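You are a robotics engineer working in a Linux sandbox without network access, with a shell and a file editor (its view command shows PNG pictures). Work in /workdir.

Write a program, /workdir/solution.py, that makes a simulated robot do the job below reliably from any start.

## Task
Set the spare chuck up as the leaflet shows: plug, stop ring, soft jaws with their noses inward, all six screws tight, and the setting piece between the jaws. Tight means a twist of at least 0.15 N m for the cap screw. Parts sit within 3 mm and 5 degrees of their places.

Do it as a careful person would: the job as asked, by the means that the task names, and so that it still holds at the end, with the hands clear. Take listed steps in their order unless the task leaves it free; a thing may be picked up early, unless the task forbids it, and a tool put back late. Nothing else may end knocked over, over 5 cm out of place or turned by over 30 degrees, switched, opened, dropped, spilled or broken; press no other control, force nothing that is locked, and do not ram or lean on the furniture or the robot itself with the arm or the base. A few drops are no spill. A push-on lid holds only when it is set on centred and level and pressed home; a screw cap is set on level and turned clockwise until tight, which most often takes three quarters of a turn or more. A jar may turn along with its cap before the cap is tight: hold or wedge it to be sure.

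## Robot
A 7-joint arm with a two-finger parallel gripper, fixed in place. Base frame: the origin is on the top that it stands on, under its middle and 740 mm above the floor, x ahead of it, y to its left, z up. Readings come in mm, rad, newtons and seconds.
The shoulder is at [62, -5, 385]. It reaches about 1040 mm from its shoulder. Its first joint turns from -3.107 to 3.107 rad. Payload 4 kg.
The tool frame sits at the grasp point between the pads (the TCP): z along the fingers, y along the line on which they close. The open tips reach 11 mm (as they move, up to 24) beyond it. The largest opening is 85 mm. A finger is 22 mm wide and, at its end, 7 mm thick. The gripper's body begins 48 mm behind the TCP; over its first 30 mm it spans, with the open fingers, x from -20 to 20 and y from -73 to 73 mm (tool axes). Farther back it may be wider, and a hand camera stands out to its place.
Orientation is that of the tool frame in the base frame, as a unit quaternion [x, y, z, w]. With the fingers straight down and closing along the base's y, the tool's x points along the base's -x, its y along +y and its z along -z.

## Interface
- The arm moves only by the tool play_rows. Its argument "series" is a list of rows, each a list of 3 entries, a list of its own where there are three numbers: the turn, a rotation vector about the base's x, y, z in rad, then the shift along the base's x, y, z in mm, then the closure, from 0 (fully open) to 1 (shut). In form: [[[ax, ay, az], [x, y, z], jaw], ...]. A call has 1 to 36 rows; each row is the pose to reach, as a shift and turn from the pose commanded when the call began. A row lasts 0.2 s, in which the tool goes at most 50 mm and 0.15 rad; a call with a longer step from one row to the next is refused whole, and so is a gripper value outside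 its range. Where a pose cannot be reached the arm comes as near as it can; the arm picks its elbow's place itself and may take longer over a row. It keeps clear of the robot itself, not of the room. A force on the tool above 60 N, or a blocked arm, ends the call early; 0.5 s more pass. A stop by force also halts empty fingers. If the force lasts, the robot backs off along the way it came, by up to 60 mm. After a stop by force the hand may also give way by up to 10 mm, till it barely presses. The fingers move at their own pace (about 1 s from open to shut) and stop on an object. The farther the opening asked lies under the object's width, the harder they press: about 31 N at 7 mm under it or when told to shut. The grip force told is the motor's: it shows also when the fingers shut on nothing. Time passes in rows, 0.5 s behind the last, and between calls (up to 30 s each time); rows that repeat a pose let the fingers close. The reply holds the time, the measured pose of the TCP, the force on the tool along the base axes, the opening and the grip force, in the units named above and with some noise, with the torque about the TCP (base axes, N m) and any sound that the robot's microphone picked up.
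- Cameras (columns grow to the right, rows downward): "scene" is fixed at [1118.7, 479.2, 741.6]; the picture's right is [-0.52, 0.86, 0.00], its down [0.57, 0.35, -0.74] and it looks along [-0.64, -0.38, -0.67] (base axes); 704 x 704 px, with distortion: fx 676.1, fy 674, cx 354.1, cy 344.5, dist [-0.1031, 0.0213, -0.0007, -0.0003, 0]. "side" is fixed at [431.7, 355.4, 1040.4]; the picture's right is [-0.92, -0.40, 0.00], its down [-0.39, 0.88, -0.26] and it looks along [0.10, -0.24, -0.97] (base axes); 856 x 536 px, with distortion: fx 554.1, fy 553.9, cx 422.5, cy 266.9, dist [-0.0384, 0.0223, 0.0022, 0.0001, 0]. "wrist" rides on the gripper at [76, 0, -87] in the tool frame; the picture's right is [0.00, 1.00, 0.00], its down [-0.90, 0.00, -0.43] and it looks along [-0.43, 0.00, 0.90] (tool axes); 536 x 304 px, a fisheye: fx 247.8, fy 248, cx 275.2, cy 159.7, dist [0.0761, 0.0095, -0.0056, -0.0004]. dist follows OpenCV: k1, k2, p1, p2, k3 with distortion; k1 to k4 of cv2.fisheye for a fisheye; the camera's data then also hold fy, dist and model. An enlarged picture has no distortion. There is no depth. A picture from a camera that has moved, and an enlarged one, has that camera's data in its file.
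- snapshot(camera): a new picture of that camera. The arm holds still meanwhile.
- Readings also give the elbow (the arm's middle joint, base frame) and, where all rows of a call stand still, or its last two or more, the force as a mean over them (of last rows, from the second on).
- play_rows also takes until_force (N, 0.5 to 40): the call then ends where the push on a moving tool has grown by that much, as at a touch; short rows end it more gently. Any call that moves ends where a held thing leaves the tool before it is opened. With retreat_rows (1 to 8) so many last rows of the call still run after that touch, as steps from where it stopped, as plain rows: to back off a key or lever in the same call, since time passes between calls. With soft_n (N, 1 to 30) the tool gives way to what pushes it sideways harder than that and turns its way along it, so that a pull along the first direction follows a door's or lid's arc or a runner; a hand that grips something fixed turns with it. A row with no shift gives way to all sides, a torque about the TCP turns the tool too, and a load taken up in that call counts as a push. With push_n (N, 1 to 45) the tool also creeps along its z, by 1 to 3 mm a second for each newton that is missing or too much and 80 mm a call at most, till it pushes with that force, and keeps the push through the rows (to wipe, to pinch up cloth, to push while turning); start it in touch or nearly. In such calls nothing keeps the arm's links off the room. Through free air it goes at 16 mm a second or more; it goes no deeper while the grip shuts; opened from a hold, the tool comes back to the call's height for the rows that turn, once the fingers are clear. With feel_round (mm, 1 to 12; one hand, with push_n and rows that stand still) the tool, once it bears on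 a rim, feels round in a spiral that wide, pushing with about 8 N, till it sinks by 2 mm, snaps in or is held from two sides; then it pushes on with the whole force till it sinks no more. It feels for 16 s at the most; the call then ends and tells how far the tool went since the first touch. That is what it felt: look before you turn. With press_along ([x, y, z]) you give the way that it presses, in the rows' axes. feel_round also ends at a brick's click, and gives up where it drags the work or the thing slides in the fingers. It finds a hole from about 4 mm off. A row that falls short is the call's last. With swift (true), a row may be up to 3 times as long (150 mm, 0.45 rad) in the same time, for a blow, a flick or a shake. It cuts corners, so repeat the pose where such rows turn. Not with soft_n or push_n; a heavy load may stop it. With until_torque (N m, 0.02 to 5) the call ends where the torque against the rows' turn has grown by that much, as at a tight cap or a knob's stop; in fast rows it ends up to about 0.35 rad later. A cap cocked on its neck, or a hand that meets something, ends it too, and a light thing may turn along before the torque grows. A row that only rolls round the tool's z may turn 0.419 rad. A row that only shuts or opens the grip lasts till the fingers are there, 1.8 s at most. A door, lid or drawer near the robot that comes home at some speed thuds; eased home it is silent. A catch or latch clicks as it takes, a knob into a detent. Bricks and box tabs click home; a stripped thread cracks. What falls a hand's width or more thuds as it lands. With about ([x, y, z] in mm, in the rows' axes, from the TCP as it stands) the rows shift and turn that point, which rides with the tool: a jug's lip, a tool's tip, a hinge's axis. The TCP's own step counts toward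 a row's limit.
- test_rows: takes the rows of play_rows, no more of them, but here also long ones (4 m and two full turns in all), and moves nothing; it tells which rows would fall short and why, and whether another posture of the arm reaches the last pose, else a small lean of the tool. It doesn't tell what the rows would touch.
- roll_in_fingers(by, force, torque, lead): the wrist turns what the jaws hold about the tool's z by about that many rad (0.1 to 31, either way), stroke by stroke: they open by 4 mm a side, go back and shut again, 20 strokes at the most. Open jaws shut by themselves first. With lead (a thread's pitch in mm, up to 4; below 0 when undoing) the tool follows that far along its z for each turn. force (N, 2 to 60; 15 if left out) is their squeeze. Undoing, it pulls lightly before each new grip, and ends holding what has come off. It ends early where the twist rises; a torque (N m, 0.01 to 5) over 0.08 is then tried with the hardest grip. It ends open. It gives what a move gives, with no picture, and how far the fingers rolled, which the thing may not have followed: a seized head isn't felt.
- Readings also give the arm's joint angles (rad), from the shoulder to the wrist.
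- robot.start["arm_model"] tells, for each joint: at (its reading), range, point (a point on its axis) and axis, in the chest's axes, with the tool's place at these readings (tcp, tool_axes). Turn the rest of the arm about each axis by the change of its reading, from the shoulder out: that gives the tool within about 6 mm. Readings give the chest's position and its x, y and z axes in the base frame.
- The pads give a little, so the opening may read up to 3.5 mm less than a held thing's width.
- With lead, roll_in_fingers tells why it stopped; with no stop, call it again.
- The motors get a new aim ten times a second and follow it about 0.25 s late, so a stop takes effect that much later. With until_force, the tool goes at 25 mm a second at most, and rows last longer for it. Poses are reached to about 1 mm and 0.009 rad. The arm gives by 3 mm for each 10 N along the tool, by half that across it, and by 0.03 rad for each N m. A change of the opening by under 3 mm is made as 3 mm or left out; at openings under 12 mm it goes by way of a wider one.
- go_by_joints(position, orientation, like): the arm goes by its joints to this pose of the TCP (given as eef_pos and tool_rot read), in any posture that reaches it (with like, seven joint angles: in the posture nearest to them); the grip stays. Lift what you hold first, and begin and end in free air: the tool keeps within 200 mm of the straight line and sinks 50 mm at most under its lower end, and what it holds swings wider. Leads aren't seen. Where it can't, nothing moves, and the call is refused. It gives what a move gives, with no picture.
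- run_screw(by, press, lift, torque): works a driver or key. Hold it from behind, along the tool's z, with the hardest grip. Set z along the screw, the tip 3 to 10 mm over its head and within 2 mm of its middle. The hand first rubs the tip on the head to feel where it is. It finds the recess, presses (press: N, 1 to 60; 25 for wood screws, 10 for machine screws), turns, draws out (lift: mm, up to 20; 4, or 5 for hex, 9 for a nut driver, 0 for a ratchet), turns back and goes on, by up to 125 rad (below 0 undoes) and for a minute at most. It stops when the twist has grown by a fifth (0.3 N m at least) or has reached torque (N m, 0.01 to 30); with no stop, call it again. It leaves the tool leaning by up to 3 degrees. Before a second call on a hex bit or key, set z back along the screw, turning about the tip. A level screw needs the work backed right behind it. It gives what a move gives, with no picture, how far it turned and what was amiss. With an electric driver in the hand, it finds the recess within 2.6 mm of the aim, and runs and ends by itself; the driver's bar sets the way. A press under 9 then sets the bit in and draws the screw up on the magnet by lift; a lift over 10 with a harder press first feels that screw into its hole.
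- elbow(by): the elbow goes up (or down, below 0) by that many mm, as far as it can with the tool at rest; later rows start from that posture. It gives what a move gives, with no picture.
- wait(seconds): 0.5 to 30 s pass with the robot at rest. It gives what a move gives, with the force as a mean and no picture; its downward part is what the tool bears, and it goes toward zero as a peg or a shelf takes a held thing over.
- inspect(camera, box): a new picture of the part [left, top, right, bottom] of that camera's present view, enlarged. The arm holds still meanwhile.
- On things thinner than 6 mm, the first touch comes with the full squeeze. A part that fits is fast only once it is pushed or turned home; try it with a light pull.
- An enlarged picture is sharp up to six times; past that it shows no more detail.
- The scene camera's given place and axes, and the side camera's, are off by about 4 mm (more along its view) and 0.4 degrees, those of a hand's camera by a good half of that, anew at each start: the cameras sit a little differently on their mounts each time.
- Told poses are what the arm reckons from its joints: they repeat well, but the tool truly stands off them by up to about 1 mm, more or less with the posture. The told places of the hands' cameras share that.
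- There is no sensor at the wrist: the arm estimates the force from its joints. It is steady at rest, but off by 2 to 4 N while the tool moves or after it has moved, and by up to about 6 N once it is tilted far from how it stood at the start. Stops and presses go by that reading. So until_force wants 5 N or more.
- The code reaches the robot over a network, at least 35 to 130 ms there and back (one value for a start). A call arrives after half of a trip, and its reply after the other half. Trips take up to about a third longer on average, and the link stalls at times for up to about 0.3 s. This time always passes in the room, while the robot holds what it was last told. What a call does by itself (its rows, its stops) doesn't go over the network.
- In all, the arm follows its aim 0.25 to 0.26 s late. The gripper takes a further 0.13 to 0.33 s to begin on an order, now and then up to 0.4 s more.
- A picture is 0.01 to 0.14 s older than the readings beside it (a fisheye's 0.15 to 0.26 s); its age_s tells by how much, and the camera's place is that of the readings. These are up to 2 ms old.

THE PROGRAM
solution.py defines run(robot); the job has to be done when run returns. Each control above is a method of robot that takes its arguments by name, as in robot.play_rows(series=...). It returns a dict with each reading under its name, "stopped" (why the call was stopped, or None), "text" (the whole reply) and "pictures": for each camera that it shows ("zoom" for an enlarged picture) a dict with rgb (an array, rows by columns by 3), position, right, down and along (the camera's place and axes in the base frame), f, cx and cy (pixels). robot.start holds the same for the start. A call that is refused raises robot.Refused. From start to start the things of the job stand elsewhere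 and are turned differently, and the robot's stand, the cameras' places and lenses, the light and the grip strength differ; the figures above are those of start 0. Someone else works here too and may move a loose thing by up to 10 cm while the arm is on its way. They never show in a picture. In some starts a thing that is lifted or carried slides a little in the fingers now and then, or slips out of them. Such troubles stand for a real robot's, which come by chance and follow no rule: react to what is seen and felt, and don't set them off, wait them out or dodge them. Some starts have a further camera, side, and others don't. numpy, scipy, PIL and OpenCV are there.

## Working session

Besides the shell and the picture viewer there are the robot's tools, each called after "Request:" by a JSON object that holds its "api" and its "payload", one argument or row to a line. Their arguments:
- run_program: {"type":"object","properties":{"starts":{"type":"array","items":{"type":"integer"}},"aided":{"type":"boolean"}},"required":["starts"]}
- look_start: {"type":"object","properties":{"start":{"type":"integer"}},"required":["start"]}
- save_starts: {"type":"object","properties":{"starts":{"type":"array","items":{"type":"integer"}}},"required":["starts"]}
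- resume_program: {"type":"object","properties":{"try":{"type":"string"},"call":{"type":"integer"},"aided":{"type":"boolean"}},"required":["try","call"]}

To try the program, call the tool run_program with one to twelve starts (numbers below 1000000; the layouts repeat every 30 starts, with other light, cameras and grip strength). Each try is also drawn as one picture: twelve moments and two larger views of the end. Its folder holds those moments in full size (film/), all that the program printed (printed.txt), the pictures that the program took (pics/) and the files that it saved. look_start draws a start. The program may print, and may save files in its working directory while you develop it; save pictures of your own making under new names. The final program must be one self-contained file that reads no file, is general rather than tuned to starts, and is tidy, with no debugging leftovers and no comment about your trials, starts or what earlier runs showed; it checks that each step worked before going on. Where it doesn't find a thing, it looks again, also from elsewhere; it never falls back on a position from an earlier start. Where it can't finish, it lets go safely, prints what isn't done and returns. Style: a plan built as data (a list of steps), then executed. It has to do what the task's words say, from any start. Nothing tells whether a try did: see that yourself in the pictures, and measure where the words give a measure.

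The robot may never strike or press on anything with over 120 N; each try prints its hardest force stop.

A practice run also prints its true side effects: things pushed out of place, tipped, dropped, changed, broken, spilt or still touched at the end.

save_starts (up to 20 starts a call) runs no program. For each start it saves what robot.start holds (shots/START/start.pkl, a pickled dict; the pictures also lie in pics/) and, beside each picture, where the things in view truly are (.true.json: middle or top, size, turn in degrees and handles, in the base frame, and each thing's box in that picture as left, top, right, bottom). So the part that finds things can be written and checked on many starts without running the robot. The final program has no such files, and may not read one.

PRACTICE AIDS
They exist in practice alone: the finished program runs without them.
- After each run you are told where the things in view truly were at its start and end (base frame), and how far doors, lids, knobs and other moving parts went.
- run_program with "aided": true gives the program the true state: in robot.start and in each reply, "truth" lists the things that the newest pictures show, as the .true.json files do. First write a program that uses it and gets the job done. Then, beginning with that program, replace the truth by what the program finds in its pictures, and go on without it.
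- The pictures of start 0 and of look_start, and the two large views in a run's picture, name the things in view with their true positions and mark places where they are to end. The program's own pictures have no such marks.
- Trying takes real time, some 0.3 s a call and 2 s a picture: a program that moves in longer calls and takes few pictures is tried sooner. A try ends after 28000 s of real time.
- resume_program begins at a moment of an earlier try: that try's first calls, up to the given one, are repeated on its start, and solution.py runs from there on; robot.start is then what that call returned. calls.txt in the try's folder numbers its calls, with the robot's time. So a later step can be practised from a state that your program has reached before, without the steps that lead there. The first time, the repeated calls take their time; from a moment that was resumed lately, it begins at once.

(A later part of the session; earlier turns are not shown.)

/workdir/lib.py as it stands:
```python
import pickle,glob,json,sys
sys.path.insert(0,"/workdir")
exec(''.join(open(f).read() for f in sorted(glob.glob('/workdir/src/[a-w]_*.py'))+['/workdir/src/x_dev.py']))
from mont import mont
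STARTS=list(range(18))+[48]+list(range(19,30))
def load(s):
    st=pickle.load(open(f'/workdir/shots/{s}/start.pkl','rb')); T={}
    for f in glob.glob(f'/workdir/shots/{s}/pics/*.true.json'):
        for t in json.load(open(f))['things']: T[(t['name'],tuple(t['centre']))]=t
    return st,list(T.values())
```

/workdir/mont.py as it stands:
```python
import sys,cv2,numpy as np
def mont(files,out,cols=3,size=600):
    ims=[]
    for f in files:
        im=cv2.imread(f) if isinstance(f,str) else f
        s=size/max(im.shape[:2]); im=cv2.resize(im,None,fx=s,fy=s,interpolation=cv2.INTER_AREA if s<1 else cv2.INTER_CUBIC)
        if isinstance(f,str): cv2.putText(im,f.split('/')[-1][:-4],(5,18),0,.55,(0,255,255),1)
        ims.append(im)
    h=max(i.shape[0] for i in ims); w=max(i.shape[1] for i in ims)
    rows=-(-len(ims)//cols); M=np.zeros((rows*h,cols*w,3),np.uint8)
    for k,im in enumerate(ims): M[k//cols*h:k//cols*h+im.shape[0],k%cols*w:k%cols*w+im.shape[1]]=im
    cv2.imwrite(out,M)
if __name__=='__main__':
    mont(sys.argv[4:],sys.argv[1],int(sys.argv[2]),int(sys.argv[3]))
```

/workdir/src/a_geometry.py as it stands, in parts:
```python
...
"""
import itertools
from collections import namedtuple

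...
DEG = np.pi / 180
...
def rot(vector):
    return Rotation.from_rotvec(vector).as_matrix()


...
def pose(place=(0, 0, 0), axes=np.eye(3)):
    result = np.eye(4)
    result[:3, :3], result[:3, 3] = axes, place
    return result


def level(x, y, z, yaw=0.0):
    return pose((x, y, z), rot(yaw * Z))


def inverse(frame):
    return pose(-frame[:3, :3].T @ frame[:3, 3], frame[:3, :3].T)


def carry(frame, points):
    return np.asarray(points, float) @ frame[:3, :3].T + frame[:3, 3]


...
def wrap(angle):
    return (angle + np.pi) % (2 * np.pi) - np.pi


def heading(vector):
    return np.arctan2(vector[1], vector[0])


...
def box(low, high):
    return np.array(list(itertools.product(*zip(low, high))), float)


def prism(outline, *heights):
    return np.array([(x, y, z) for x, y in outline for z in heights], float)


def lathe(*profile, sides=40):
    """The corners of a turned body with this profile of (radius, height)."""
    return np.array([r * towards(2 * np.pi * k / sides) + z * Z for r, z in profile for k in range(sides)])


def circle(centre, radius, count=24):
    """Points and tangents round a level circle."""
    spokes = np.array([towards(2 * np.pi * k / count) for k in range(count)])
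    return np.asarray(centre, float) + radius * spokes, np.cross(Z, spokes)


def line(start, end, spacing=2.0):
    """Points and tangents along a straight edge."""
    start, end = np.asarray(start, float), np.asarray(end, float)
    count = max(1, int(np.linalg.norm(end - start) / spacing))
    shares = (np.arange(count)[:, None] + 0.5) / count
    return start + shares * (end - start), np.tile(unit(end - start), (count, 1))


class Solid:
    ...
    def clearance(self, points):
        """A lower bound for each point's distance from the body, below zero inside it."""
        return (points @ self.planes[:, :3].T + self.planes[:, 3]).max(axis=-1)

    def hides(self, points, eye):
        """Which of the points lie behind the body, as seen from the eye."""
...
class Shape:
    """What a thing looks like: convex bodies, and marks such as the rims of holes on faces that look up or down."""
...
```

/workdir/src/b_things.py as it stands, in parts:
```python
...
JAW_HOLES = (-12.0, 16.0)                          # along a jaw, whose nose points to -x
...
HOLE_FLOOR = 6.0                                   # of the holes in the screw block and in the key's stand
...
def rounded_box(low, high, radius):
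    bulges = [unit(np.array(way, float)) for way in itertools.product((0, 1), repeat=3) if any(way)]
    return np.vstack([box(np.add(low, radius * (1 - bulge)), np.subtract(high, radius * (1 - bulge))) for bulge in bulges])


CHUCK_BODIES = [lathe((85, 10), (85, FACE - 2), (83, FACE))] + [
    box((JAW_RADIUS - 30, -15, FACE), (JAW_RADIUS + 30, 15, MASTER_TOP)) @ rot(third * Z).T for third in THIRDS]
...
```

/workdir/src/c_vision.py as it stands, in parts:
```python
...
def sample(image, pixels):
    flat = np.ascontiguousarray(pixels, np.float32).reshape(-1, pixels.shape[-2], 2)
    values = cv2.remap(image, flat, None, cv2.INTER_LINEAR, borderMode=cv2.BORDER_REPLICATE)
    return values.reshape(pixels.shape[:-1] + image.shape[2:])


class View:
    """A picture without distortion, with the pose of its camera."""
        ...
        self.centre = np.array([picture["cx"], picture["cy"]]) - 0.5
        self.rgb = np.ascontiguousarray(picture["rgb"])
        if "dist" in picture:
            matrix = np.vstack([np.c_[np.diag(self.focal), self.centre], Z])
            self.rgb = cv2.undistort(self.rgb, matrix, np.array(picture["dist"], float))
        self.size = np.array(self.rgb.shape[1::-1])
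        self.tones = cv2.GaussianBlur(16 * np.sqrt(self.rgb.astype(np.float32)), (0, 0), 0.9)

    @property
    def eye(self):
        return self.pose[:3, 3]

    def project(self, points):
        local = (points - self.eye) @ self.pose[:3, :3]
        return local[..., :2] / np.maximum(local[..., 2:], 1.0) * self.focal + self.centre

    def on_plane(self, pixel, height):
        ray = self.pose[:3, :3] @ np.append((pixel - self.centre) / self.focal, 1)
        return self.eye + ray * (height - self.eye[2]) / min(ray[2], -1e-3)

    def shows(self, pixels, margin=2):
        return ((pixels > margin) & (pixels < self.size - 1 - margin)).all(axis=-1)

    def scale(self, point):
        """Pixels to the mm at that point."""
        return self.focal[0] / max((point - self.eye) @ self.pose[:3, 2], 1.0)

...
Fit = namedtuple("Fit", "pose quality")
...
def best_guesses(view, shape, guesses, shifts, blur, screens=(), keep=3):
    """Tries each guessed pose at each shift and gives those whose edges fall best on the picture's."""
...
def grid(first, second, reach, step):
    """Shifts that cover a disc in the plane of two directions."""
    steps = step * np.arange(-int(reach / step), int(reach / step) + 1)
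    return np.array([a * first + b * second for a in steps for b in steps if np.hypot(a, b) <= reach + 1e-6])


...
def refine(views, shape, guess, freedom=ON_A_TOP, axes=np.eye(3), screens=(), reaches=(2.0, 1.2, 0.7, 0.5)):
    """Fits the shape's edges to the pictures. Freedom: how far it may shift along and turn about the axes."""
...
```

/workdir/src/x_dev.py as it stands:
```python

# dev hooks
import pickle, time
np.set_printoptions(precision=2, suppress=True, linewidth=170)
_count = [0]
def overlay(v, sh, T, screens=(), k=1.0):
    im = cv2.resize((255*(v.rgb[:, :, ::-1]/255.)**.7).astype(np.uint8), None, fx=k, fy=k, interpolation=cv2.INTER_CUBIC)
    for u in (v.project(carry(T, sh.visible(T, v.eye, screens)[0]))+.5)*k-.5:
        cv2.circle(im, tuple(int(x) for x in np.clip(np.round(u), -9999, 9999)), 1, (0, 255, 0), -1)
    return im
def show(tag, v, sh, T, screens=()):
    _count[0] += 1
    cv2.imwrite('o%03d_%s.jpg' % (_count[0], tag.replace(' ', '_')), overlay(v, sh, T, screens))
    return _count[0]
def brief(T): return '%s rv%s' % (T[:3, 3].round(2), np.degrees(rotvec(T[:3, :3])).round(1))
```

View /workdir/tmp/a.png

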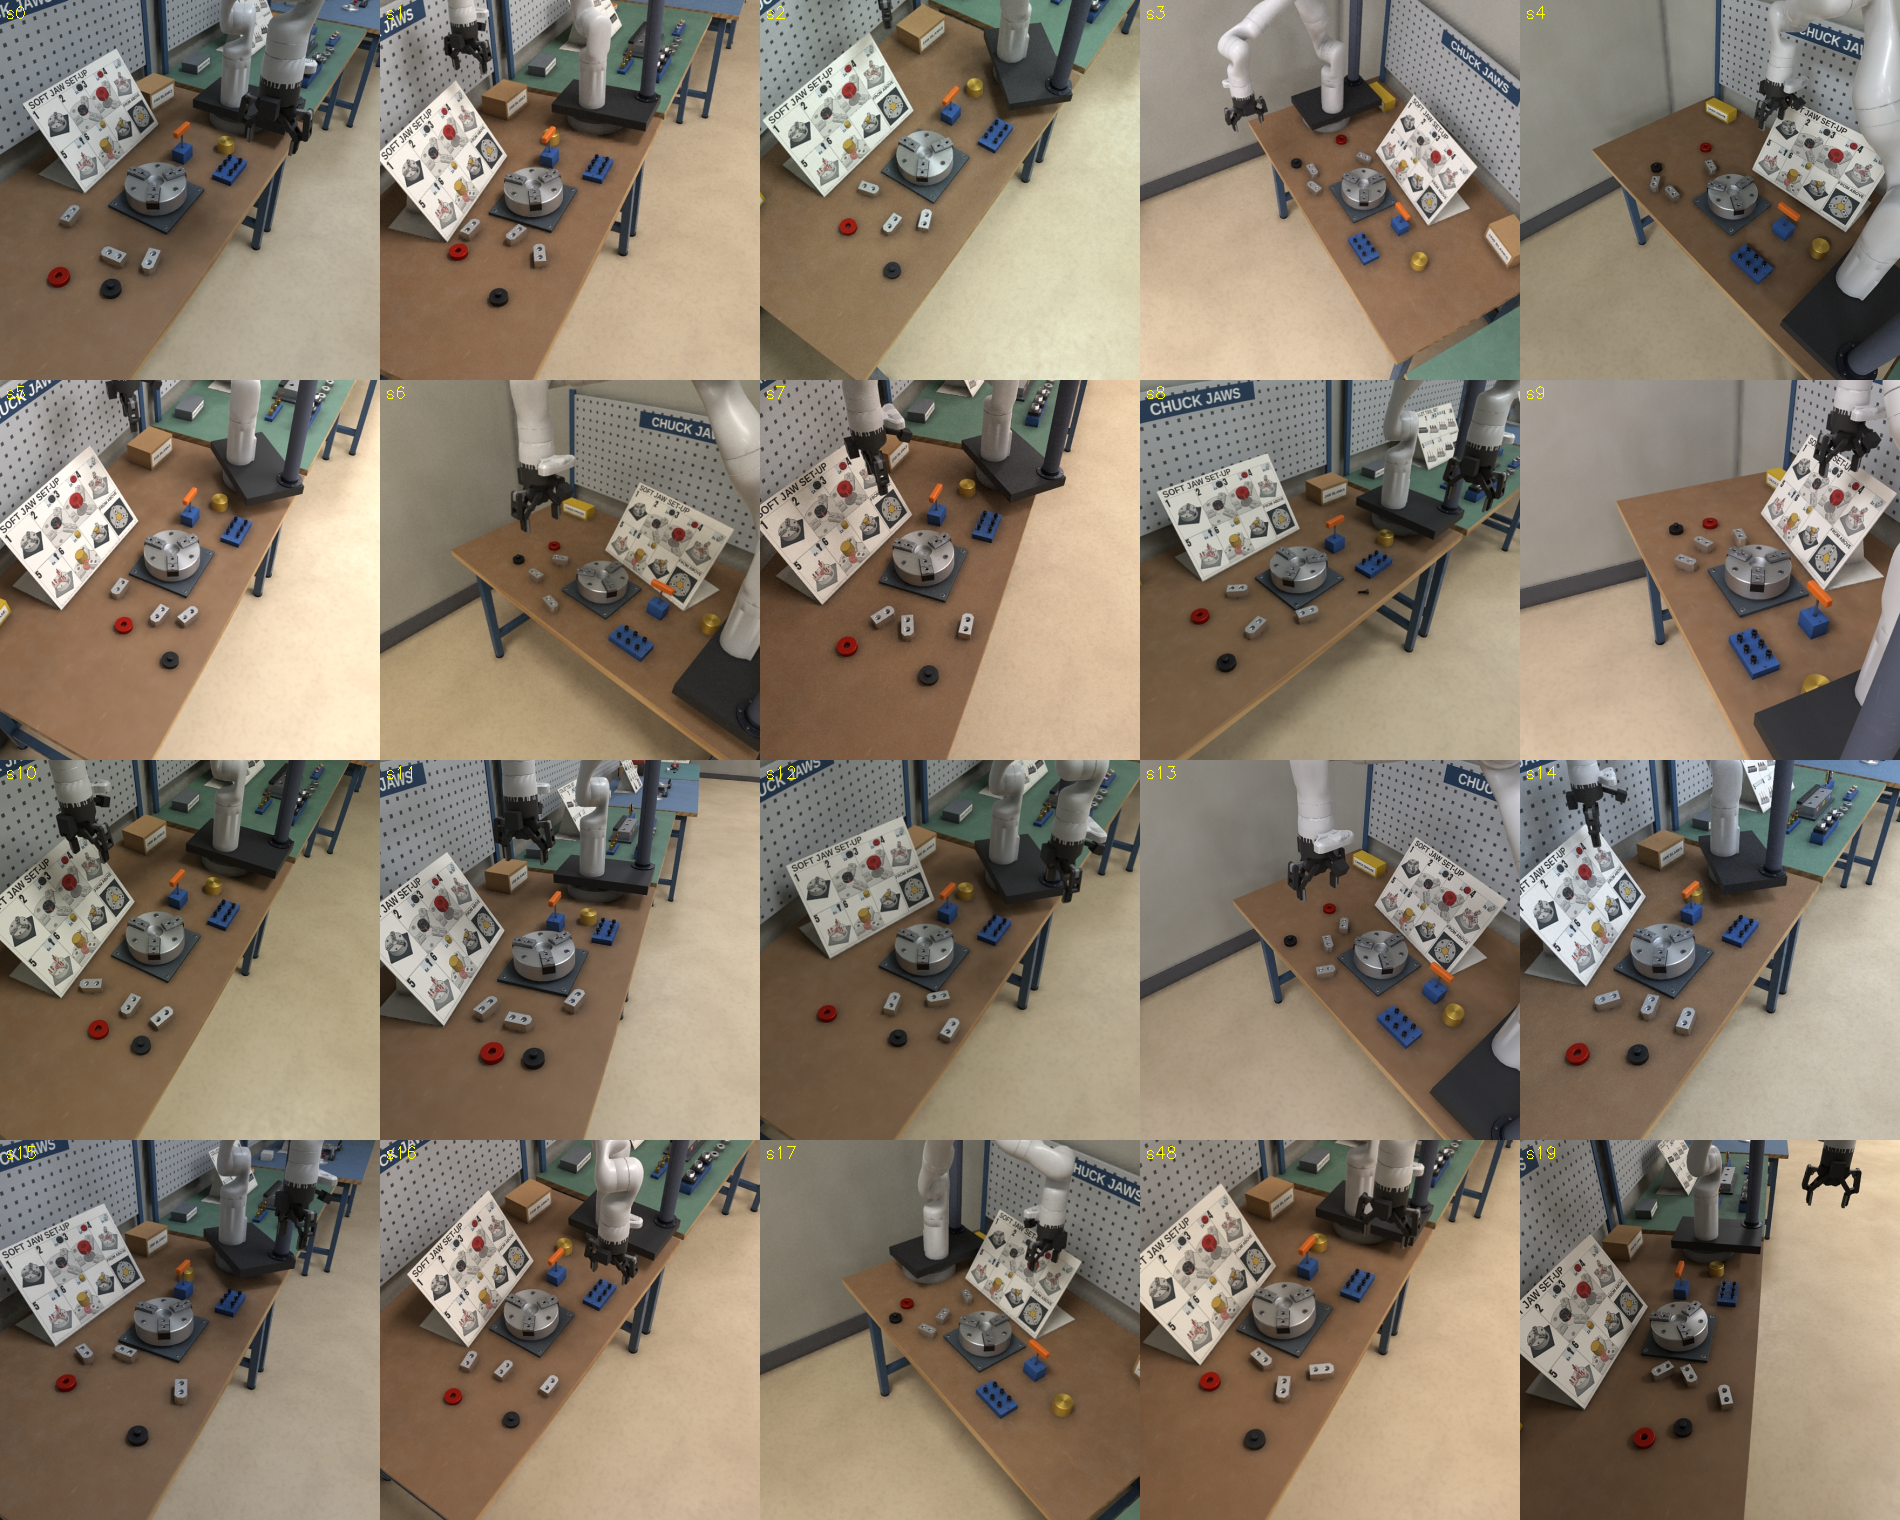

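```bash
cd /workdir; cat > tmp/m.py <<'EOF'
exec(open('/workdir/lib.py').read())
for s in STARTS:
    st,T=load(s)
    print(s,[(t['name'][:4],t['centre'],t['size'],t['yaw'],t['tilt']) for t in T if t['name'] in('leaflet','jaw blank carton')],len(T))
EOF
python3 tmp/m.py
```

```text
0 [] 13
1 [('leaf', [562.0, -273.0, 133.0], [420.0, 193.0, 265.0], -175.0, 0), ('jaw ', [60.0, -355.0, 42.0], [150.0, 110.0, 84.0], 175.0, 0)] 15
2 [('leaf', [636.0, 169.0, 133.0], [420.0, 193.0, 265.0], -139.0, 0)] 14
3 [] 12
4 [('leaf', [390.0, -299.0, 133.0], [420.0, 193.0, 265.0], -178.0, 0)] 14
5 [('leaf', [684.0, 180.0, 133.0], [420.0, 193.0, 265.0], -136.0, 0)] 14
6 [] 13
7 [('leaf', [627.0, 100.0, 133.0], [420.0, 193.0, 265.0], -147.0, 0)] 14
8 [] 12
9 [('leaf', [620.0, -273.0, 133.0], [420.0, 193.0, 265.0], 174.0, 0)] 14
10 [('leaf', [607.0, -259.0, 133.0], [420.0, 193.0, 265.0], -174.0, 0)] 14
11 [('leaf', [607.0, -275.0, 133.0], [420.0, 193.0, 265.0], -173.0, 0)] 14
12 [] 13
13 [] 13
14 [('leaf', [538.0, 210.0, 133.0], [420.0, 193.0, 265.0], -119.0, 0)] 14
15 [] 13
16 [] 13
17 [('leaf', [363.0, 164.0, 133.0], [420.0, 193.0, 265.0], -2.0, 0)] 14
48 [] 13
19 [] 12
20 [] 13
21 [] 13
22 [('leaf', [429.0, -262.0, 133.0], [420.0, 193.0, 265.0], 174.0, 0)] 14
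23 [] 13
24 [('leaf', [497.0, 223.0, 133.0], [420.0, 193.0, 265.0], -131.0, 0)] 14
25 [('leaf', [578.0, 124.0, 133.0], [420.0, 193.0, 265.0], -137.0, 0)] 14
26 [] 13
27 [('leaf', [630.0, -319.0, 133.0], [420.0, 193.0, 265.0], -177.0, 0)] 14
28 [] 13
29 [('leaf', [-329.0, -469.0, 133.0], [420.0, 193.0, 265.0], 88.0, 0)] 14
```

```bash
cd /workdir
python3 - <<'EOF'
p='src/b_things.py'; s=open(p).read()
i=s.index('PLATE = ')
s=s[:i]+'''PLATE = Shape([box((-100, -100, 0), (100, 100, 10)), CHUCK_BODIES[0]], spacing=5)
BLOCK = Shape([box((-57, -32, 0), (57, 32, 22))], spacing=3)
KEY_STAND = Shape([box((-28, -22, 0), (28, 22, 40))], [circle((0, 0, 40), 4.6, 20)])
LEAFLET = Shape([[(x, y, z) for x in (-210, 210) for y, z in ((-96, 2), (-93, 0), (37, 265), (40, 263))]], spacing=8)
PLUG = Shape([lathe((22.5, 0), (23, 0.5), (23, 15.5), (22.5, 16)), lathe((8, 16), (8, 29), (7, 30), sides=24)])
RING = Shape([lathe((24, 0), (25, 1), (25, 15), (24, 16))], [circle((0, 0, 16), 9.3)], [circle((0, 0, 0), 9.3)])
JAW = Shape([prism([(30, -15), (30, 15), (-22, 15), (-30, 7), (-30, -7), (-22, -15)], 0, 28)],
            [circle((x, 0, 28), 7.8) for x in JAW_HOLES], [circle((x, 0, 0), 4.5, 16) for x in JAW_HOLES])
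SCREW = Shape([lathe((6.5, 25), (6.5, 32.3), (5.8, 33), sides=32), lathe((3.3, 0), (4, 0.7), (4, 25), sides=24)],
              [circle((0, 0, 33), 3.3, 18)], spacing=1.0)
PIECE = Shape([lathe((26, 0), (27.5, 1.5), (27.5, 38.5), (26, 40))])
KEY = Shape([rounded_box((-38, -9, 98), (38, 9, 116), 4), lathe((3.46, 0), (3.46, 98), sides=6)], creases=False)

# The pads close on `point` of a thing across `width`, with their lowest corner `depth` below that point.
# `ways` are the headings of the closing line on the thing as it rests, or None where any will do.
Grip = namedtuple("Grip", "point width depth ways")
ACROSS, ALONG = (np.pi / 2, -np.pi / 2), (0, np.pi)


class Stance:
    """One way in which a thing rests; `turns` counts the turns about the vertical that leave its look as it was."""

    def __init__(self, name, shape, colour, turns, grips=(), tipped=(0, 0, 0), floor=0.0):
        self.name, self.shape, self.colour, self.turns, self.grips = name, shape, colour, turns, grips
        self.upright = not any(tipped)
        corners = shape.corners @ rot(tipped).T
        low, high = corners.min(axis=0), corners.max(axis=0)
        self.rest = pose((*-(low + high)[:2] / 2, floor - low[2]), rot(tipped))
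        self.half = (high - low)[:2] / 2
        self.top = self.seen_from_above()
        spokes = circle((0, 0, 0), 1)[0]
        reach = (carry(self.rest, shape.corners) @ spokes.T).max(axis=0)[:, None]
        self.rim = spokes * (1.2 * reach + 3) + self.top[:, 2].mean() * Z
        self.ground = spokes * (reach + 25)

    def seen_from_above(self):
        """Points spread over the upper surface."""
        points = np.array([(x, y, 0) for x in np.linspace(-0.8, 0.8, 7) * self.half[0] for y in np.linspace(-0.7, 0.7, 5) * self.half[1]])
        heights = np.arange(300, 0, -0.5)
        plumb = carry(inverse(self.rest), points[:, None] + heights[:, None] * Z)
        inside = np.any([solid.clearance(plumb) < -0.3 for solid in self.shape.solids], axis=0)
        return (points + heights[inside.argmax(axis=1)][:, None] * Z)[inside.any(axis=1)]


CHUCK_BODY = Stance("chuck", Shape(CHUCK_BODIES[:1], spacing=5), "steel", np.inf, floor=10)
STANDING_LEAFLET = Stance("leaflet", LEAFLET, "steel", 1)
FIXTURES = [Stance("screw block", BLOCK, "blue", 2), Stance("key stand", KEY_STAND, "blue", 2)]
STANCES = [
    Stance("key", KEY, "orange", 2, [Grip((0, 0, 107), 18, 13, ACROSS)], floor=HOLE_FLOOR),
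    Stance("setting piece", PIECE, "brass", np.inf, [Grip((0, 0, 32), 55, 9, None)]),
    Stance("stop ring", RING, "red", np.inf, [Grip((0, 0, 11), 50, 6, None)]),
    Stance("soft jaw", JAW, "steel", 1, [Grip((1, 0, 18), 30, 12, ACROSS), Grip((0, 0, 20), 60, 9, ALONG)]),
    Stance("plug", PLUG, "black", np.inf, [Grip((0, 0, 24), 16, 6.5, None)]),
    Stance("screw", SCREW, "black", 1, [Grip((0, 0, 29), 13, 5, ACROSS)], tipped=(0, 83 * DEG, 0)),
]
SCREW_IN_BLOCK = Stance("screw", SCREW, "black", np.inf, [Grip((0, 0, 29.5), 13, 5, None)], floor=HOLE_FLOOR)
'''
open(p,'w').write(s)
EOF
cat > src/e_finding.py <<'EOF'


# ---------------------------------------------------------------- finding things

BENCH_TINT = np.array([0.25, -0.28])               # log(red / green), log(blue / green)
TINTS = {"bench": (0, 0), "steel": (-0.24, 0.27), "blue": (-0.66, 0.74), "red": (1.1, -0.1),
         "orange": (0.43, -0.48), "brass": (-0.04, -0.53), "other": (-0.55, 0.1)}
COLOURS = [*TINTS, "black"]

Sighting = namedtuple("Sighting", "stance pose score")


def colour_map(view):
    """Names each pixel's colour, judged against the bench's in the same picture."""
    light = np.log(cv2.GaussianBlur(view.rgb.astype(np.float32), (0, 0), 0.8) + 4)
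    tints = light[..., [0, 2]] - light[..., 1:2]
    bench, brightness = BENCH_TINT, np.log(95)
    for window in (0.12, 0.08):
        near = np.linalg.norm(tints - bench, axis=2) < window
        if near.mean() > 0.03:
            bench, brightness = np.median(tints[near], axis=0), np.median(light[..., 1][near])
    names = np.argmin([np.linalg.norm(tints - bench - tint, axis=2) for tint in TINTS.values()], axis=0)
    dark = np.isin(names, [COLOURS.index("steel"), COLOURS.index("other")]) & (light[..., 1] < brightness - 0.3)
    return np.where(dark, COLOURS.index("black"), names)


def share(view, points, colour):
    """Which part of the points, along their last but one axis, has that colour in the picture."""
    pixels = view.project(points)
    columns, rows = np.moveaxis(np.clip(pixels.round(), 0, view.size - 1).astype(int), -1, 0)
    shown = view.shows(pixels, 0)
    return ((view.colours[rows, columns] == COLOURS.index(colour)) & shown).sum(axis=-1) / np.maximum(shown.sum(axis=-1), 0.6 * shown.shape[-1])


def colour_score(view, stance, places, yaw):
    """How well the colours fit the thing standing on the bench at each of the places."""
    top, rim, ground = (places[:, None] + points @ rot(yaw * Z).T for points in (stance.top, stance.rim, stance.ground))
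    return share(view, top, stance.colour) * (1 - share(view, rim, stance.colour)) * np.minimum(share(view, ground, "bench") / 0.3, 1)


def in_sight(view, points, screens):
    free = view.shows(view.project(points))
    for solid, frame in screens:
        into = inverse(frame)
        free[free] = ~solid.hides(carry(into, points[free]), carry(into, view.eye))
    return free


def yaws(stance, step):
    span = 2 * np.pi / stance.turns
    return np.linspace(0, span, max(1, round(span / step)), endpoint=False)


def colour_peaks(view, stance, centre, reach, screens):
    """Level poses at which the colours suggest the thing, the likeliest first."""
    step, height = stance.half.min() / 3, stance.top[:, 2].mean()
    pixels = np.argwhere(view.colours[::2, ::2] == COLOURS.index(stance.colour))[:, ::-1] * 2.0
    places = np.unique((view.on_plane(pixels, height)[:, :2] / step).round(), axis=0) * step
    places = np.c_[places, np.zeros(len(places))][np.linalg.norm(places - centre[:2], axis=1) < reach]
    places = places[in_sight(view, places + height * Z, screens)]
    if not len(places):
        return []
    turns = yaws(stance, 15 * DEG)
    scores = np.array([colour_score(view, stance, places, yaw) for yaw in turns])
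    best, peaks = scores.max(axis=0), []
    while len(peaks) < 8 and best.max() > 0.25:
        at = best.argmax()
        peaks.append(level(*places[at], turns[scores[:, at].argmax()]))
        best[np.linalg.norm(places - places[at], axis=1) < 1.2 * stance.half.max()] = 0
    return peaks


def pin_down(view, stance, guess, reach, screens=(), turn=np.pi):
    """The best fit of a resting thing's edges within some reach and turn of a guessed level pose."""
    blur = max(0.8, reach / 6, 1.5 / view.scale(guess[:3, 3]))
    turns = [yaw for yaw in yaws(stance, min(2 * blur / stance.half.max(), 0.2))
             if stance.turns == np.inf or abs(wrap(yaw * stance.turns)) <= turn * stance.turns]
    guesses = best_guesses(view, stance.shape, [guess @ level(0, 0, 0, yaw) @ stance.rest for yaw in turns],
                           grid(X, Y, reach, blur / 1.5), blur, screens, keep=4)
    fits = [refine([view], stance.shape, start, screens=screens) for start in guesses]
    return max(fits, key=lambda fit: fit.quality, default=Fit(guess @ stance.rest, 0.0))


def footing(stance, place):
    """The level pose on the bench under a resting thing."""
    frame = place @ inverse(stance.rest)
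    return level(*frame[:2, 3], 0, heading(frame[:3, 0]))


def sightings(view, stance, centre, reach, screens=()):
    """Where the picture shows things in this stance, the surest first."""
    found = []
    for peak in colour_peaks(view, stance, centre, reach, screens):
        fit = pin_down(view, stance, peak, 0.6 * stance.half.min() + 3, screens)
        foot = footing(stance, fit.pose)
        score = fit.quality * colour_score(view, stance, foot[None, :3, 3], heading(foot[:3, 0]))[0]
        found.append(Sighting(stance, fit.pose, score))
    return sorted(found, key=lambda sighting: -sighting.score)
EOF
python3 - <<'EOF'
p='/workdir/src/c_vision.py'; s=open(p).read()
s=s.replace('''    def on_plane(self, pixel, height):
        ray = self.pose[:3, :3] @ np.append((pixel - self.centre) / self.focal, 1)
        return self.eye + ray * (height - self.eye[2]) / min(ray[2], -1e-3)
''','''    def on_plane(self, pixels, height):
        rays = np.c_[(pixels - self.centre) / self.focal, np.ones(len(pixels))] @ self.pose[:3, :3].T
        return self.eye + rays * (height - self.eye[2]) / np.minimum(rays[:, 2:], -1e-3)
''')
s=s.replace('''    @property
    def eye(self):''','''    @functools.cached_property
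    def colours(self):
        return colour_map(self)

    @property
    def eye(self):''')
open(p,'w').write(s)
p='/workdir/src/a_geometry.py'; s=open(p).read()
s=s.replace('import itertools\n','import functools\nimport itertools\n')
open(p,'w').write(s)
EOF
cat > tmp/m.py <<'EOF'
exec(open('/workdir/lib.py').read())
PAL=np.array([(60,90,120),(255,255,255),(255,80,0),(0,0,255),(0,140,255),(0,230,230),(0,160,0),(0,0,0)],np.uint8)
ims=[]
for s in STARTS:
    st,T=load(s); key=[t for t in T if 'key' in t['name']]
    for cam in ('scene','side'):
        t0=time.time(); v=View(st['pictures'][cam])
        c=sightings(v,CHUCK_BODY,np.zeros(3),1000); t1=time.time()
        l=sightings(v,STANDING_LEAFLET,c[0].pose[:3,3],500) if c else []
        tl=[t for t in T if t['name']=='leaflet']
        print(s,cam,[(x.pose[:2,3].round().tolist(),round(float(x.score),2)) for x in c[:2]],'| leaf',[(x.pose[:2,3].round().tolist(),round(np.degrees(heading(x.pose[:3,0]))),round(float(x.score),2)) for x in l[:2]],[(t['centre'][:2],t['yaw']) for t in tl],round(t1-t0,1),round(time.time()-t1,1))
        if s in (0,2,3,19): f=f'tmp/c{s}{cam}.png'; cv2.imwrite(f,PAL[v.colours]); ims.append(f)
mont(ims,'tmp/a.png',4,450)
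EOF
python3 tmp/m.py
```

```text
0 scene [([518.0, 0.0], 0.57), ([526.0, -228.0], 0.11)] | leaf [([412.0, -303.0], -176, 0.18), ([547.0, -12.0], -55, 0.11)] [] 0.7 2.6
0 side [([636.0, 182.0], 0.13), ([548.0, -290.0], 0.1)] | leaf [([414.0, -335.0], -176, 0.2), ([325.0, 53.0], 36, 0.17)] [] 0.5 3.6
1 scene [([524.0, -13.0], 0.53), ([-181.0, -359.0], 0.09)] | leaf [([664.0, -275.0], -174, 0.16), ([432.0, -299.0], -173, 0.15)] [([562.0, -273.0], -175.0)] 0.5 2.5
1 side [([520.0, -8.0], 0.33), ([439.0, -239.0], 0.1)] | leaf [([559.0, -286.0], -175, 0.31), ([315.0, -374.0], -1, 0.16)] [([562.0, -273.0], -175.0)] 0.5 2.6
2 scene [([406.0, 325.0], 0.45), ([38.0, -121.0], 0.17)] | leaf [([636.0, 161.0], -139, 0.34), ([567.0, 473.0], -7, 0.12)] [([636.0, 169.0], -139.0)] 0.7 3.1
2 side [([414.0, 326.0], 0.35), ([87.0, -54.0], 0.15)] | leaf [([639.0, 171.0], -139, 0.34), ([80.0, 658.0], 121, 0.1)] [([636.0, 169.0], -139.0)] 0.5 2.9
3 scene [([481.0, -90.0], 0.41), ([-123.0, -200.0], 0.12)] | leaf [([405.0, 188.0], -4, 0.2), ([484.0, -223.0], -107, 0.18)] [] 0.6 2.8
3 side [([479.0, -86.0], 0.47), ([4.0, -414.0], 0.1)] | leaf [([523.0, 117.0], -159, 0.29), ([532.0, -140.0], -101, 0.18)] [] 0.5 2.9
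4 scene [([519.0, -13.0], 0.37), ([89.0, -51.0], 0.1)] | leaf [([238.0, 359.0], 179, 0.12), ([429.0, -36.0], 26, 0.11)] [([390.0, -299.0], -178.0)] 0.9 2.9
4 side [([520.0, -10.0], 0.5), ([511.0, -250.0], 0.15)] | leaf [([591.0, -116.0], -96, 0.26), ([228.0, -302.0], 52, 0.12)] [([390.0, -299.0], -178.0)] 0.7 3.3
5 scene [([404.0, 329.0], 0.48), ([36.0, -87.0], 0.1)] | leaf [([678.0, 188.0], -136, 0.19), ([591.0, -117.0], -81, 0.08)] [([684.0, 180.0], -136.0)] 0.5 3.2
5 side [([408.0, 326.0], 0.44), ([555.0, 129.0], 0.13)] | leaf [([602.0, 241.0], 63, 0.25), ([606.0, 55.0], -58, 0.15)] [([684.0, 180.0], -136.0)] 0.7 2.9
6 scene [([506.0, -14.0], 0.37), ([278.0, -164.0], 0.1)] | leaf [([523.0, -271.0], 166, 0.1), ([439.0, -31.0], -67, 0.09)] [] 0.8 3.5
6 side [([520.0, -10.0], 0.54), ([313.0, 219.0], 0.13)] | leaf [([616.0, -123.0], -82, 0.16), ([331.0, -248.0], 167, 0.15)] [] 0.5 3.2
7 scene [([444.0, 300.0], 0.48), ([43.0, -69.0], 0.12)] | leaf [([503.0, 245.0], -99, 0.16), ([55.0, 561.0], -37, 0.13)] [([627.0, 100.0], -147.0)] 0.8 3.4
7 side [([450.0, 284.0], 0.38), ([497.0, 66.0], 0.13)] | leaf [([601.0, -126.0], -64, 0.12), ([414.0, 278.0], -16, 0.11)] [([627.0, 100.0], -147.0)] 0.6 2.4
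8 scene [([519.0, -15.0], 0.47), ([212.0, -451.0], 0.15)] | leaf [([-38.0, -5.0], 37, 0.17), ([359.0, -354.0], -175, 0.09)] [] 0.6 2.5
8 side [([523.0, -11.0], 0.47), ([654.0, -263.0], 0.1)] | leaf [([543.0, -322.0], -178, 0.21), ([790.0, -343.0], -5, 0.16)] [] 0.5 2.9
9 scene [([530.0, -8.0], 0.39), ([479.0, 16.0], 0.14)] | leaf [([639.0, -282.0], 175, 0.16), ([660.0, 429.0], 91, 0.12)] [([620.0, -273.0], 174.0)] 0.5 3.4
9 side [([515.0, -11.0], 0.39), ([757.0, -263.0], 0.15)] | leaf [([616.0, -273.0], 174, 0.21), ([501.0, -130.0], -98, 0.18)] [([620.0, -273.0], 174.0)] 0.5 2.8
10 scene [([525.0, -15.0], 0.56), ([28.0, -540.0], 0.13)] | leaf [([565.0, -81.0], 7, 0.13), ([854.0, -184.0], -18, 0.08)] [([607.0, -259.0], -174.0)] 0.5 3.2
10 side [([518.0, -12.0], 0.39), ([535.0, -340.0], 0.15)] | leaf [([666.0, -312.0], -8, 0.16), ([521.0, 9.0], 96, 0.08)] [([607.0, -259.0], -174.0)] 0.5 2.4
11 scene [([524.0, -5.0], 0.47), ([-249.0, -398.0], 0.16)] | leaf [([209.0, -347.0], 31, 0.16), ([510.0, -280.0], -173, 0.12)] [([607.0, -275.0], -173.0)] 0.7 2.9
11 side [([518.0, -9.0], 0.48), ([546.0, 32.0], 0.16)] | leaf [([609.0, -291.0], -173, 0.21), ([438.0, 122.0], -14, 0.21)] [([607.0, -275.0], -173.0)] 0.5 2.7
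12 scene [([414.0, 331.0], 0.55), ([681.0, 164.0], 0.15)] | leaf [([524.0, 218.0], -4, 0.15), ([458.0, 5.0], -147, 0.11)] [] 0.6 3.7
12 side [([414.0, 328.0], 0.52), ([668.0, 157.0], 0.08)] | leaf [([504.0, 174.0], 0, 0.14), ([58.0, 314.0], -100, 0.13)] [] 0.5 3.4
13 scene [([509.0, -10.0], 0.37), ([626.0, -217.0], 0.08)] | leaf [([644.0, -277.0], 170, 0.16), ([409.0, -90.0], 113, 0.14)] [] 0.8 3.1
13 side [([526.0, -13.0], 0.14), ([666.0, -278.0], 0.11)] | leaf [([414.0, -73.0], -146, 0.19), ([674.0, -310.0], 12, 0.08)] [] 0.8 3.3
14 scene [([338.0, 408.0], 0.46), ([57.0, -80.0], 0.12)] | leaf [([55.0, 15.0], 67, 0.17), ([319.0, -114.0], 84, 0.14)] [([538.0, 210.0], -119.0)] 0.5 3.7
14 side [([341.0, 388.0], 0.49), ([593.0, 328.0], 0.09)] | leaf [([537.0, 203.0], -119, 0.32), ([340.0, 468.0], -33, 0.16)] [([538.0, 210.0], -119.0)] 0.5 2.3
15 scene [([407.0, 319.0], 0.53), ([35.0, -114.0], 0.12)] | leaf [([616.0, 135.0], -137, 0.19), ([409.0, -152.0], 80, 0.13)] [] 0.7 2.4
15 side [([408.0, 328.0], 0.47), ([707.0, 191.0], 0.09)] | leaf [([611.0, 134.0], 19, 0.27), ([817.0, 233.0], 37, 0.23)] [] 0.6 3.4
16 scene [([524.0, -14.0], 0.49), ([671.0, -201.0], 0.11)] | leaf [([84.0, -5.0], -150, 0.22), ([647.0, -37.0], 7, 0.19)] [] 0.5 2.7
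16 side [([517.0, -6.0], 0.44), ([338.0, 92.0], 0.19)] | leaf [([18.0, -50.0], -130, 0.17), ([235.0, -198.0], 38, 0.15)] [] 0.5 2.8
17 scene [([470.0, -96.0], 0.38), ([543.0, 101.0], 0.14)] | leaf [([519.0, -50.0], -2, 0.16), ([152.0, 170.0], 140, 0.14)] [([363.0, 164.0], -2.0)] 0.6 3.1
17 side [([481.0, -88.0], 0.44), ([461.0, -145.0], 0.13)] | leaf [([476.0, -15.0], 178, 0.11), ([291.0, 119.0], -148, 0.08)] [([363.0, 164.0], -2.0)] 0.5 2.4
48 scene [([518.0, -19.0], 0.42), ([-79.0, -87.0], 0.07)] | leaf [([269.0, -427.0], -125, 0.11), ([369.0, 459.0], -61, 0.07)] [] 0.7 2.6
48 side [([520.0, -11.0], 0.14), ([52.0, 334.0], 0.04)] | leaf [([545.0, 90.0], 69, 0.03), ([155.0, 302.0], -77, 0.03)] [] 0.3 0.8
19 scene [([522.0, -8.0], 0.47), ([-17.0, 68.0], 0.13)] | leaf [([33.0, 19.0], -90, 0.18), ([312.0, -364.0], -138, 0.15)] [] 0.7 3.0
19 side [([522.0, -11.0], 0.61), ([744.0, -268.0], 0.14)] | leaf [([766.0, -333.0], -70, 0.12), ([335.0, 289.0], 180, 0.09)] [] 1.0 3.0
20 scene [([533.0, -6.0], 0.5), ([-219.0, -374.0], 0.17)] | leaf [([358.0, -303.0], 25, 0.13), ([622.0, -82.0], -2, 0.1)] [] 0.7 3.3
20 side [([524.0, -3.0], 0.28), ([376.0, -85.0], 0.13)] | leaf [([625.0, -283.0], 178, 0.29), ([463.0, 21.0], -44, 0.19)] [] 0.7 3.1
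21 scene [([522.0, -19.0], 0.54), ([-618.0, 605.0], 0.29)] | leaf [([59.0, -9.0], -100, 0.13), ([292.0, -352.0], 25, 0.1)] [] 0.6 2.2
21 side [([519.0, -10.0], 0.43), ([27.0, -58.0], 0.14)] | leaf [([535.0, -318.0], 170, 0.35), ([162.0, 298.0], -143, 0.23)] [] 0.6 2.8
22 scene [([525.0, -7.0], 0.44), ([744.0, -435.0], 0.08)] | leaf [([631.0, -348.0], 129, 0.11), ([813.0, 355.0], 91, 0.1)] [([429.0, -262.0], 174.0)] 0.6 3.6
22 side [] | leaf [] [([429.0, -262.0], 174.0)] 0.1 0.0
23 scene [([516.0, -5.0], 0.49), ([654.0, -269.0], 0.13)] | leaf [([507.0, -304.0], -174, 0.17), ([691.0, -33.0], -92, 0.1)] [] 0.5 2.4
23 side [([515.0, -8.0], 0.47), ([632.0, -267.0], 0.12)] | leaf [([500.0, -299.0], -177, 0.25), ([517.0, 25.0], 89, 0.16)] [] 0.8 3.4
24 scene [([343.0, 395.0], 0.31), ([356.0, 168.0], 0.11)] | leaf [([634.0, 379.0], -131, 0.15), ([47.0, 9.0], 143, 0.13)] [([497.0, 223.0], -131.0)] 0.6 2.3
24 side [([330.0, 441.0], 0.15), ([74.0, -52.0], 0.13)] | leaf [([498.0, 226.0], -131, 0.25), ([286.0, 405.0], 129, 0.16)] [([497.0, 223.0], -131.0)] 0.7 3.5
25 scene [([371.0, 364.0], 0.5), ([31.0, 100.0], 0.15)] | leaf [([589.0, 145.0], -137, 0.15), ([428.0, -29.0], 74, 0.1)] [([578.0, 124.0], -137.0)] 0.6 3.6
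25 side [([374.0, 360.0], 0.45), ([417.0, 147.0], 0.11)] | leaf [([838.0, 290.0], 46, 0.22), ([474.0, 294.0], 26, 0.2)] [([578.0, 124.0], -137.0)] 0.6 3.2
26 scene [([336.0, 398.0], 0.55), ([39.0, -102.0], 0.1)] | leaf [([675.0, 409.0], -129, 0.12), ([474.0, 138.0], -83, 0.09)] [] 0.8 3.7
26 side [([344.0, 394.0], 0.51), ([-3.0, 143.0], 0.14)] | leaf [([-69.0, 75.0], 69, 0.18), ([107.0, 614.0], -135, 0.16)] [] 0.8 3.0
27 scene [([535.0, -11.0], 0.51), ([-37.0, -261.0], 0.16)] | leaf [([15.0, -7.0], 11, 0.19), ([646.0, -319.0], -177, 0.17)] [([630.0, -319.0], -177.0)] 0.7 2.3
27 side [([521.0, 4.0], 0.14), ([26.0, -60.0], 0.11)] | leaf [([49.0, -86.0], -122, 0.11), ([443.0, -258.0], 39, 0.1)] [([630.0, -319.0], -177.0)] 0.5 3.0
28 scene [([522.0, -13.0], 0.55), ([604.0, -212.0], 0.05)] | leaf [([577.0, 12.0], -93, 0.15), ([362.0, -269.0], 175, 0.14)] [] 0.5 3.4
28 side [([521.0, -12.0], 0.33), ([620.0, -254.0], 0.14)] | leaf [([530.0, -164.0], -4, 0.26), ([176.0, 135.0], -162, 0.19)] [] 0.5 3.1
29 scene [([-9.0, -520.0], 0.49), ([-271.0, -634.0], 0.17)] | leaf [([-335.0, -281.0], 88, 0.14), ([79.0, -72.0], -83, 0.13)] [([-329.0, -469.0], 88.0)] 0.5 3.4
29 side [([-9.0, -522.0], 0.4), ([-300.0, -605.0], 0.13)] | leaf [([-251.0, -490.0], -117, 0.23), ([39.0, -523.0], -8, 0.14)] [([-329.0, -469.0], 88.0)] 0.5 2.9
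```

```bash
cd /workdir; cat > tmp/m.py <<'EOF'
exec(open('/workdir/lib.py').read())
PAL=np.array([(60,90,120),(255,255,255),(255,80,0),(0,0,255),(0,140,255),(0,230,230),(0,160,0),(0,0,0)],np.uint8)
out=[]
for s,cam in ((2,'scene'),(9,'scene'),(14,'side')):
    st,T=load(s); t=[t for t in T if t['name']=='leaflet'][0]; v=View(st['pictures'][cam])
    P=level(*t['centre'][:2],0,t['yaw']*DEG); f=pin_down(v,STANDING_LEAFLET,P,20,turn=.1); print(brief(P),brief(f.pose),f.quality)
    xs=np.arange(-230,230.); zs=np.arange(290,-20.,-1)
    G=np.stack(np.broadcast_arrays(xs[None],-96+zs[:,None]*133/263,zs[:,None]),-1)
    px=v.project(carry(f.pose,G)); a=sample(v.rgb[:,:,::-1].copy(),px); b=sample(PAL[v.colours],px)
    for im in (a,b):
        for x in range(-200,201,100): cv2.line(im,(x+230,300),(x+230,309),(0,0,255))
        for z in range(0,251,50): cv2.line(im,(0,290-z),(9,290-z),(0,0,255))
    out.append(np.vstack([a,b]))
cv2.imwrite('tmp/a.png',np.hstack(out))
EOF
python3 tmp/m.py
```

```text
[636. 169.   0.] rv[  -0.   -0. -139.] [635.69 161.19  -0.49] rv[  -1.1    1.3 -138.8] 0.8651685393258427
[ 620. -273.    0.] rv[  0.   0. 174.] [ 634.8  -286.13    0.12] rv[ -0.7  -0.9 172.5] 0.4392523364485981
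[538. 210.   0.] rv[  -0.   -0. -119.] [537.22 202.74   3.81] rv[  -1.3    1.9 -118.9] 0.6391304347826087
```

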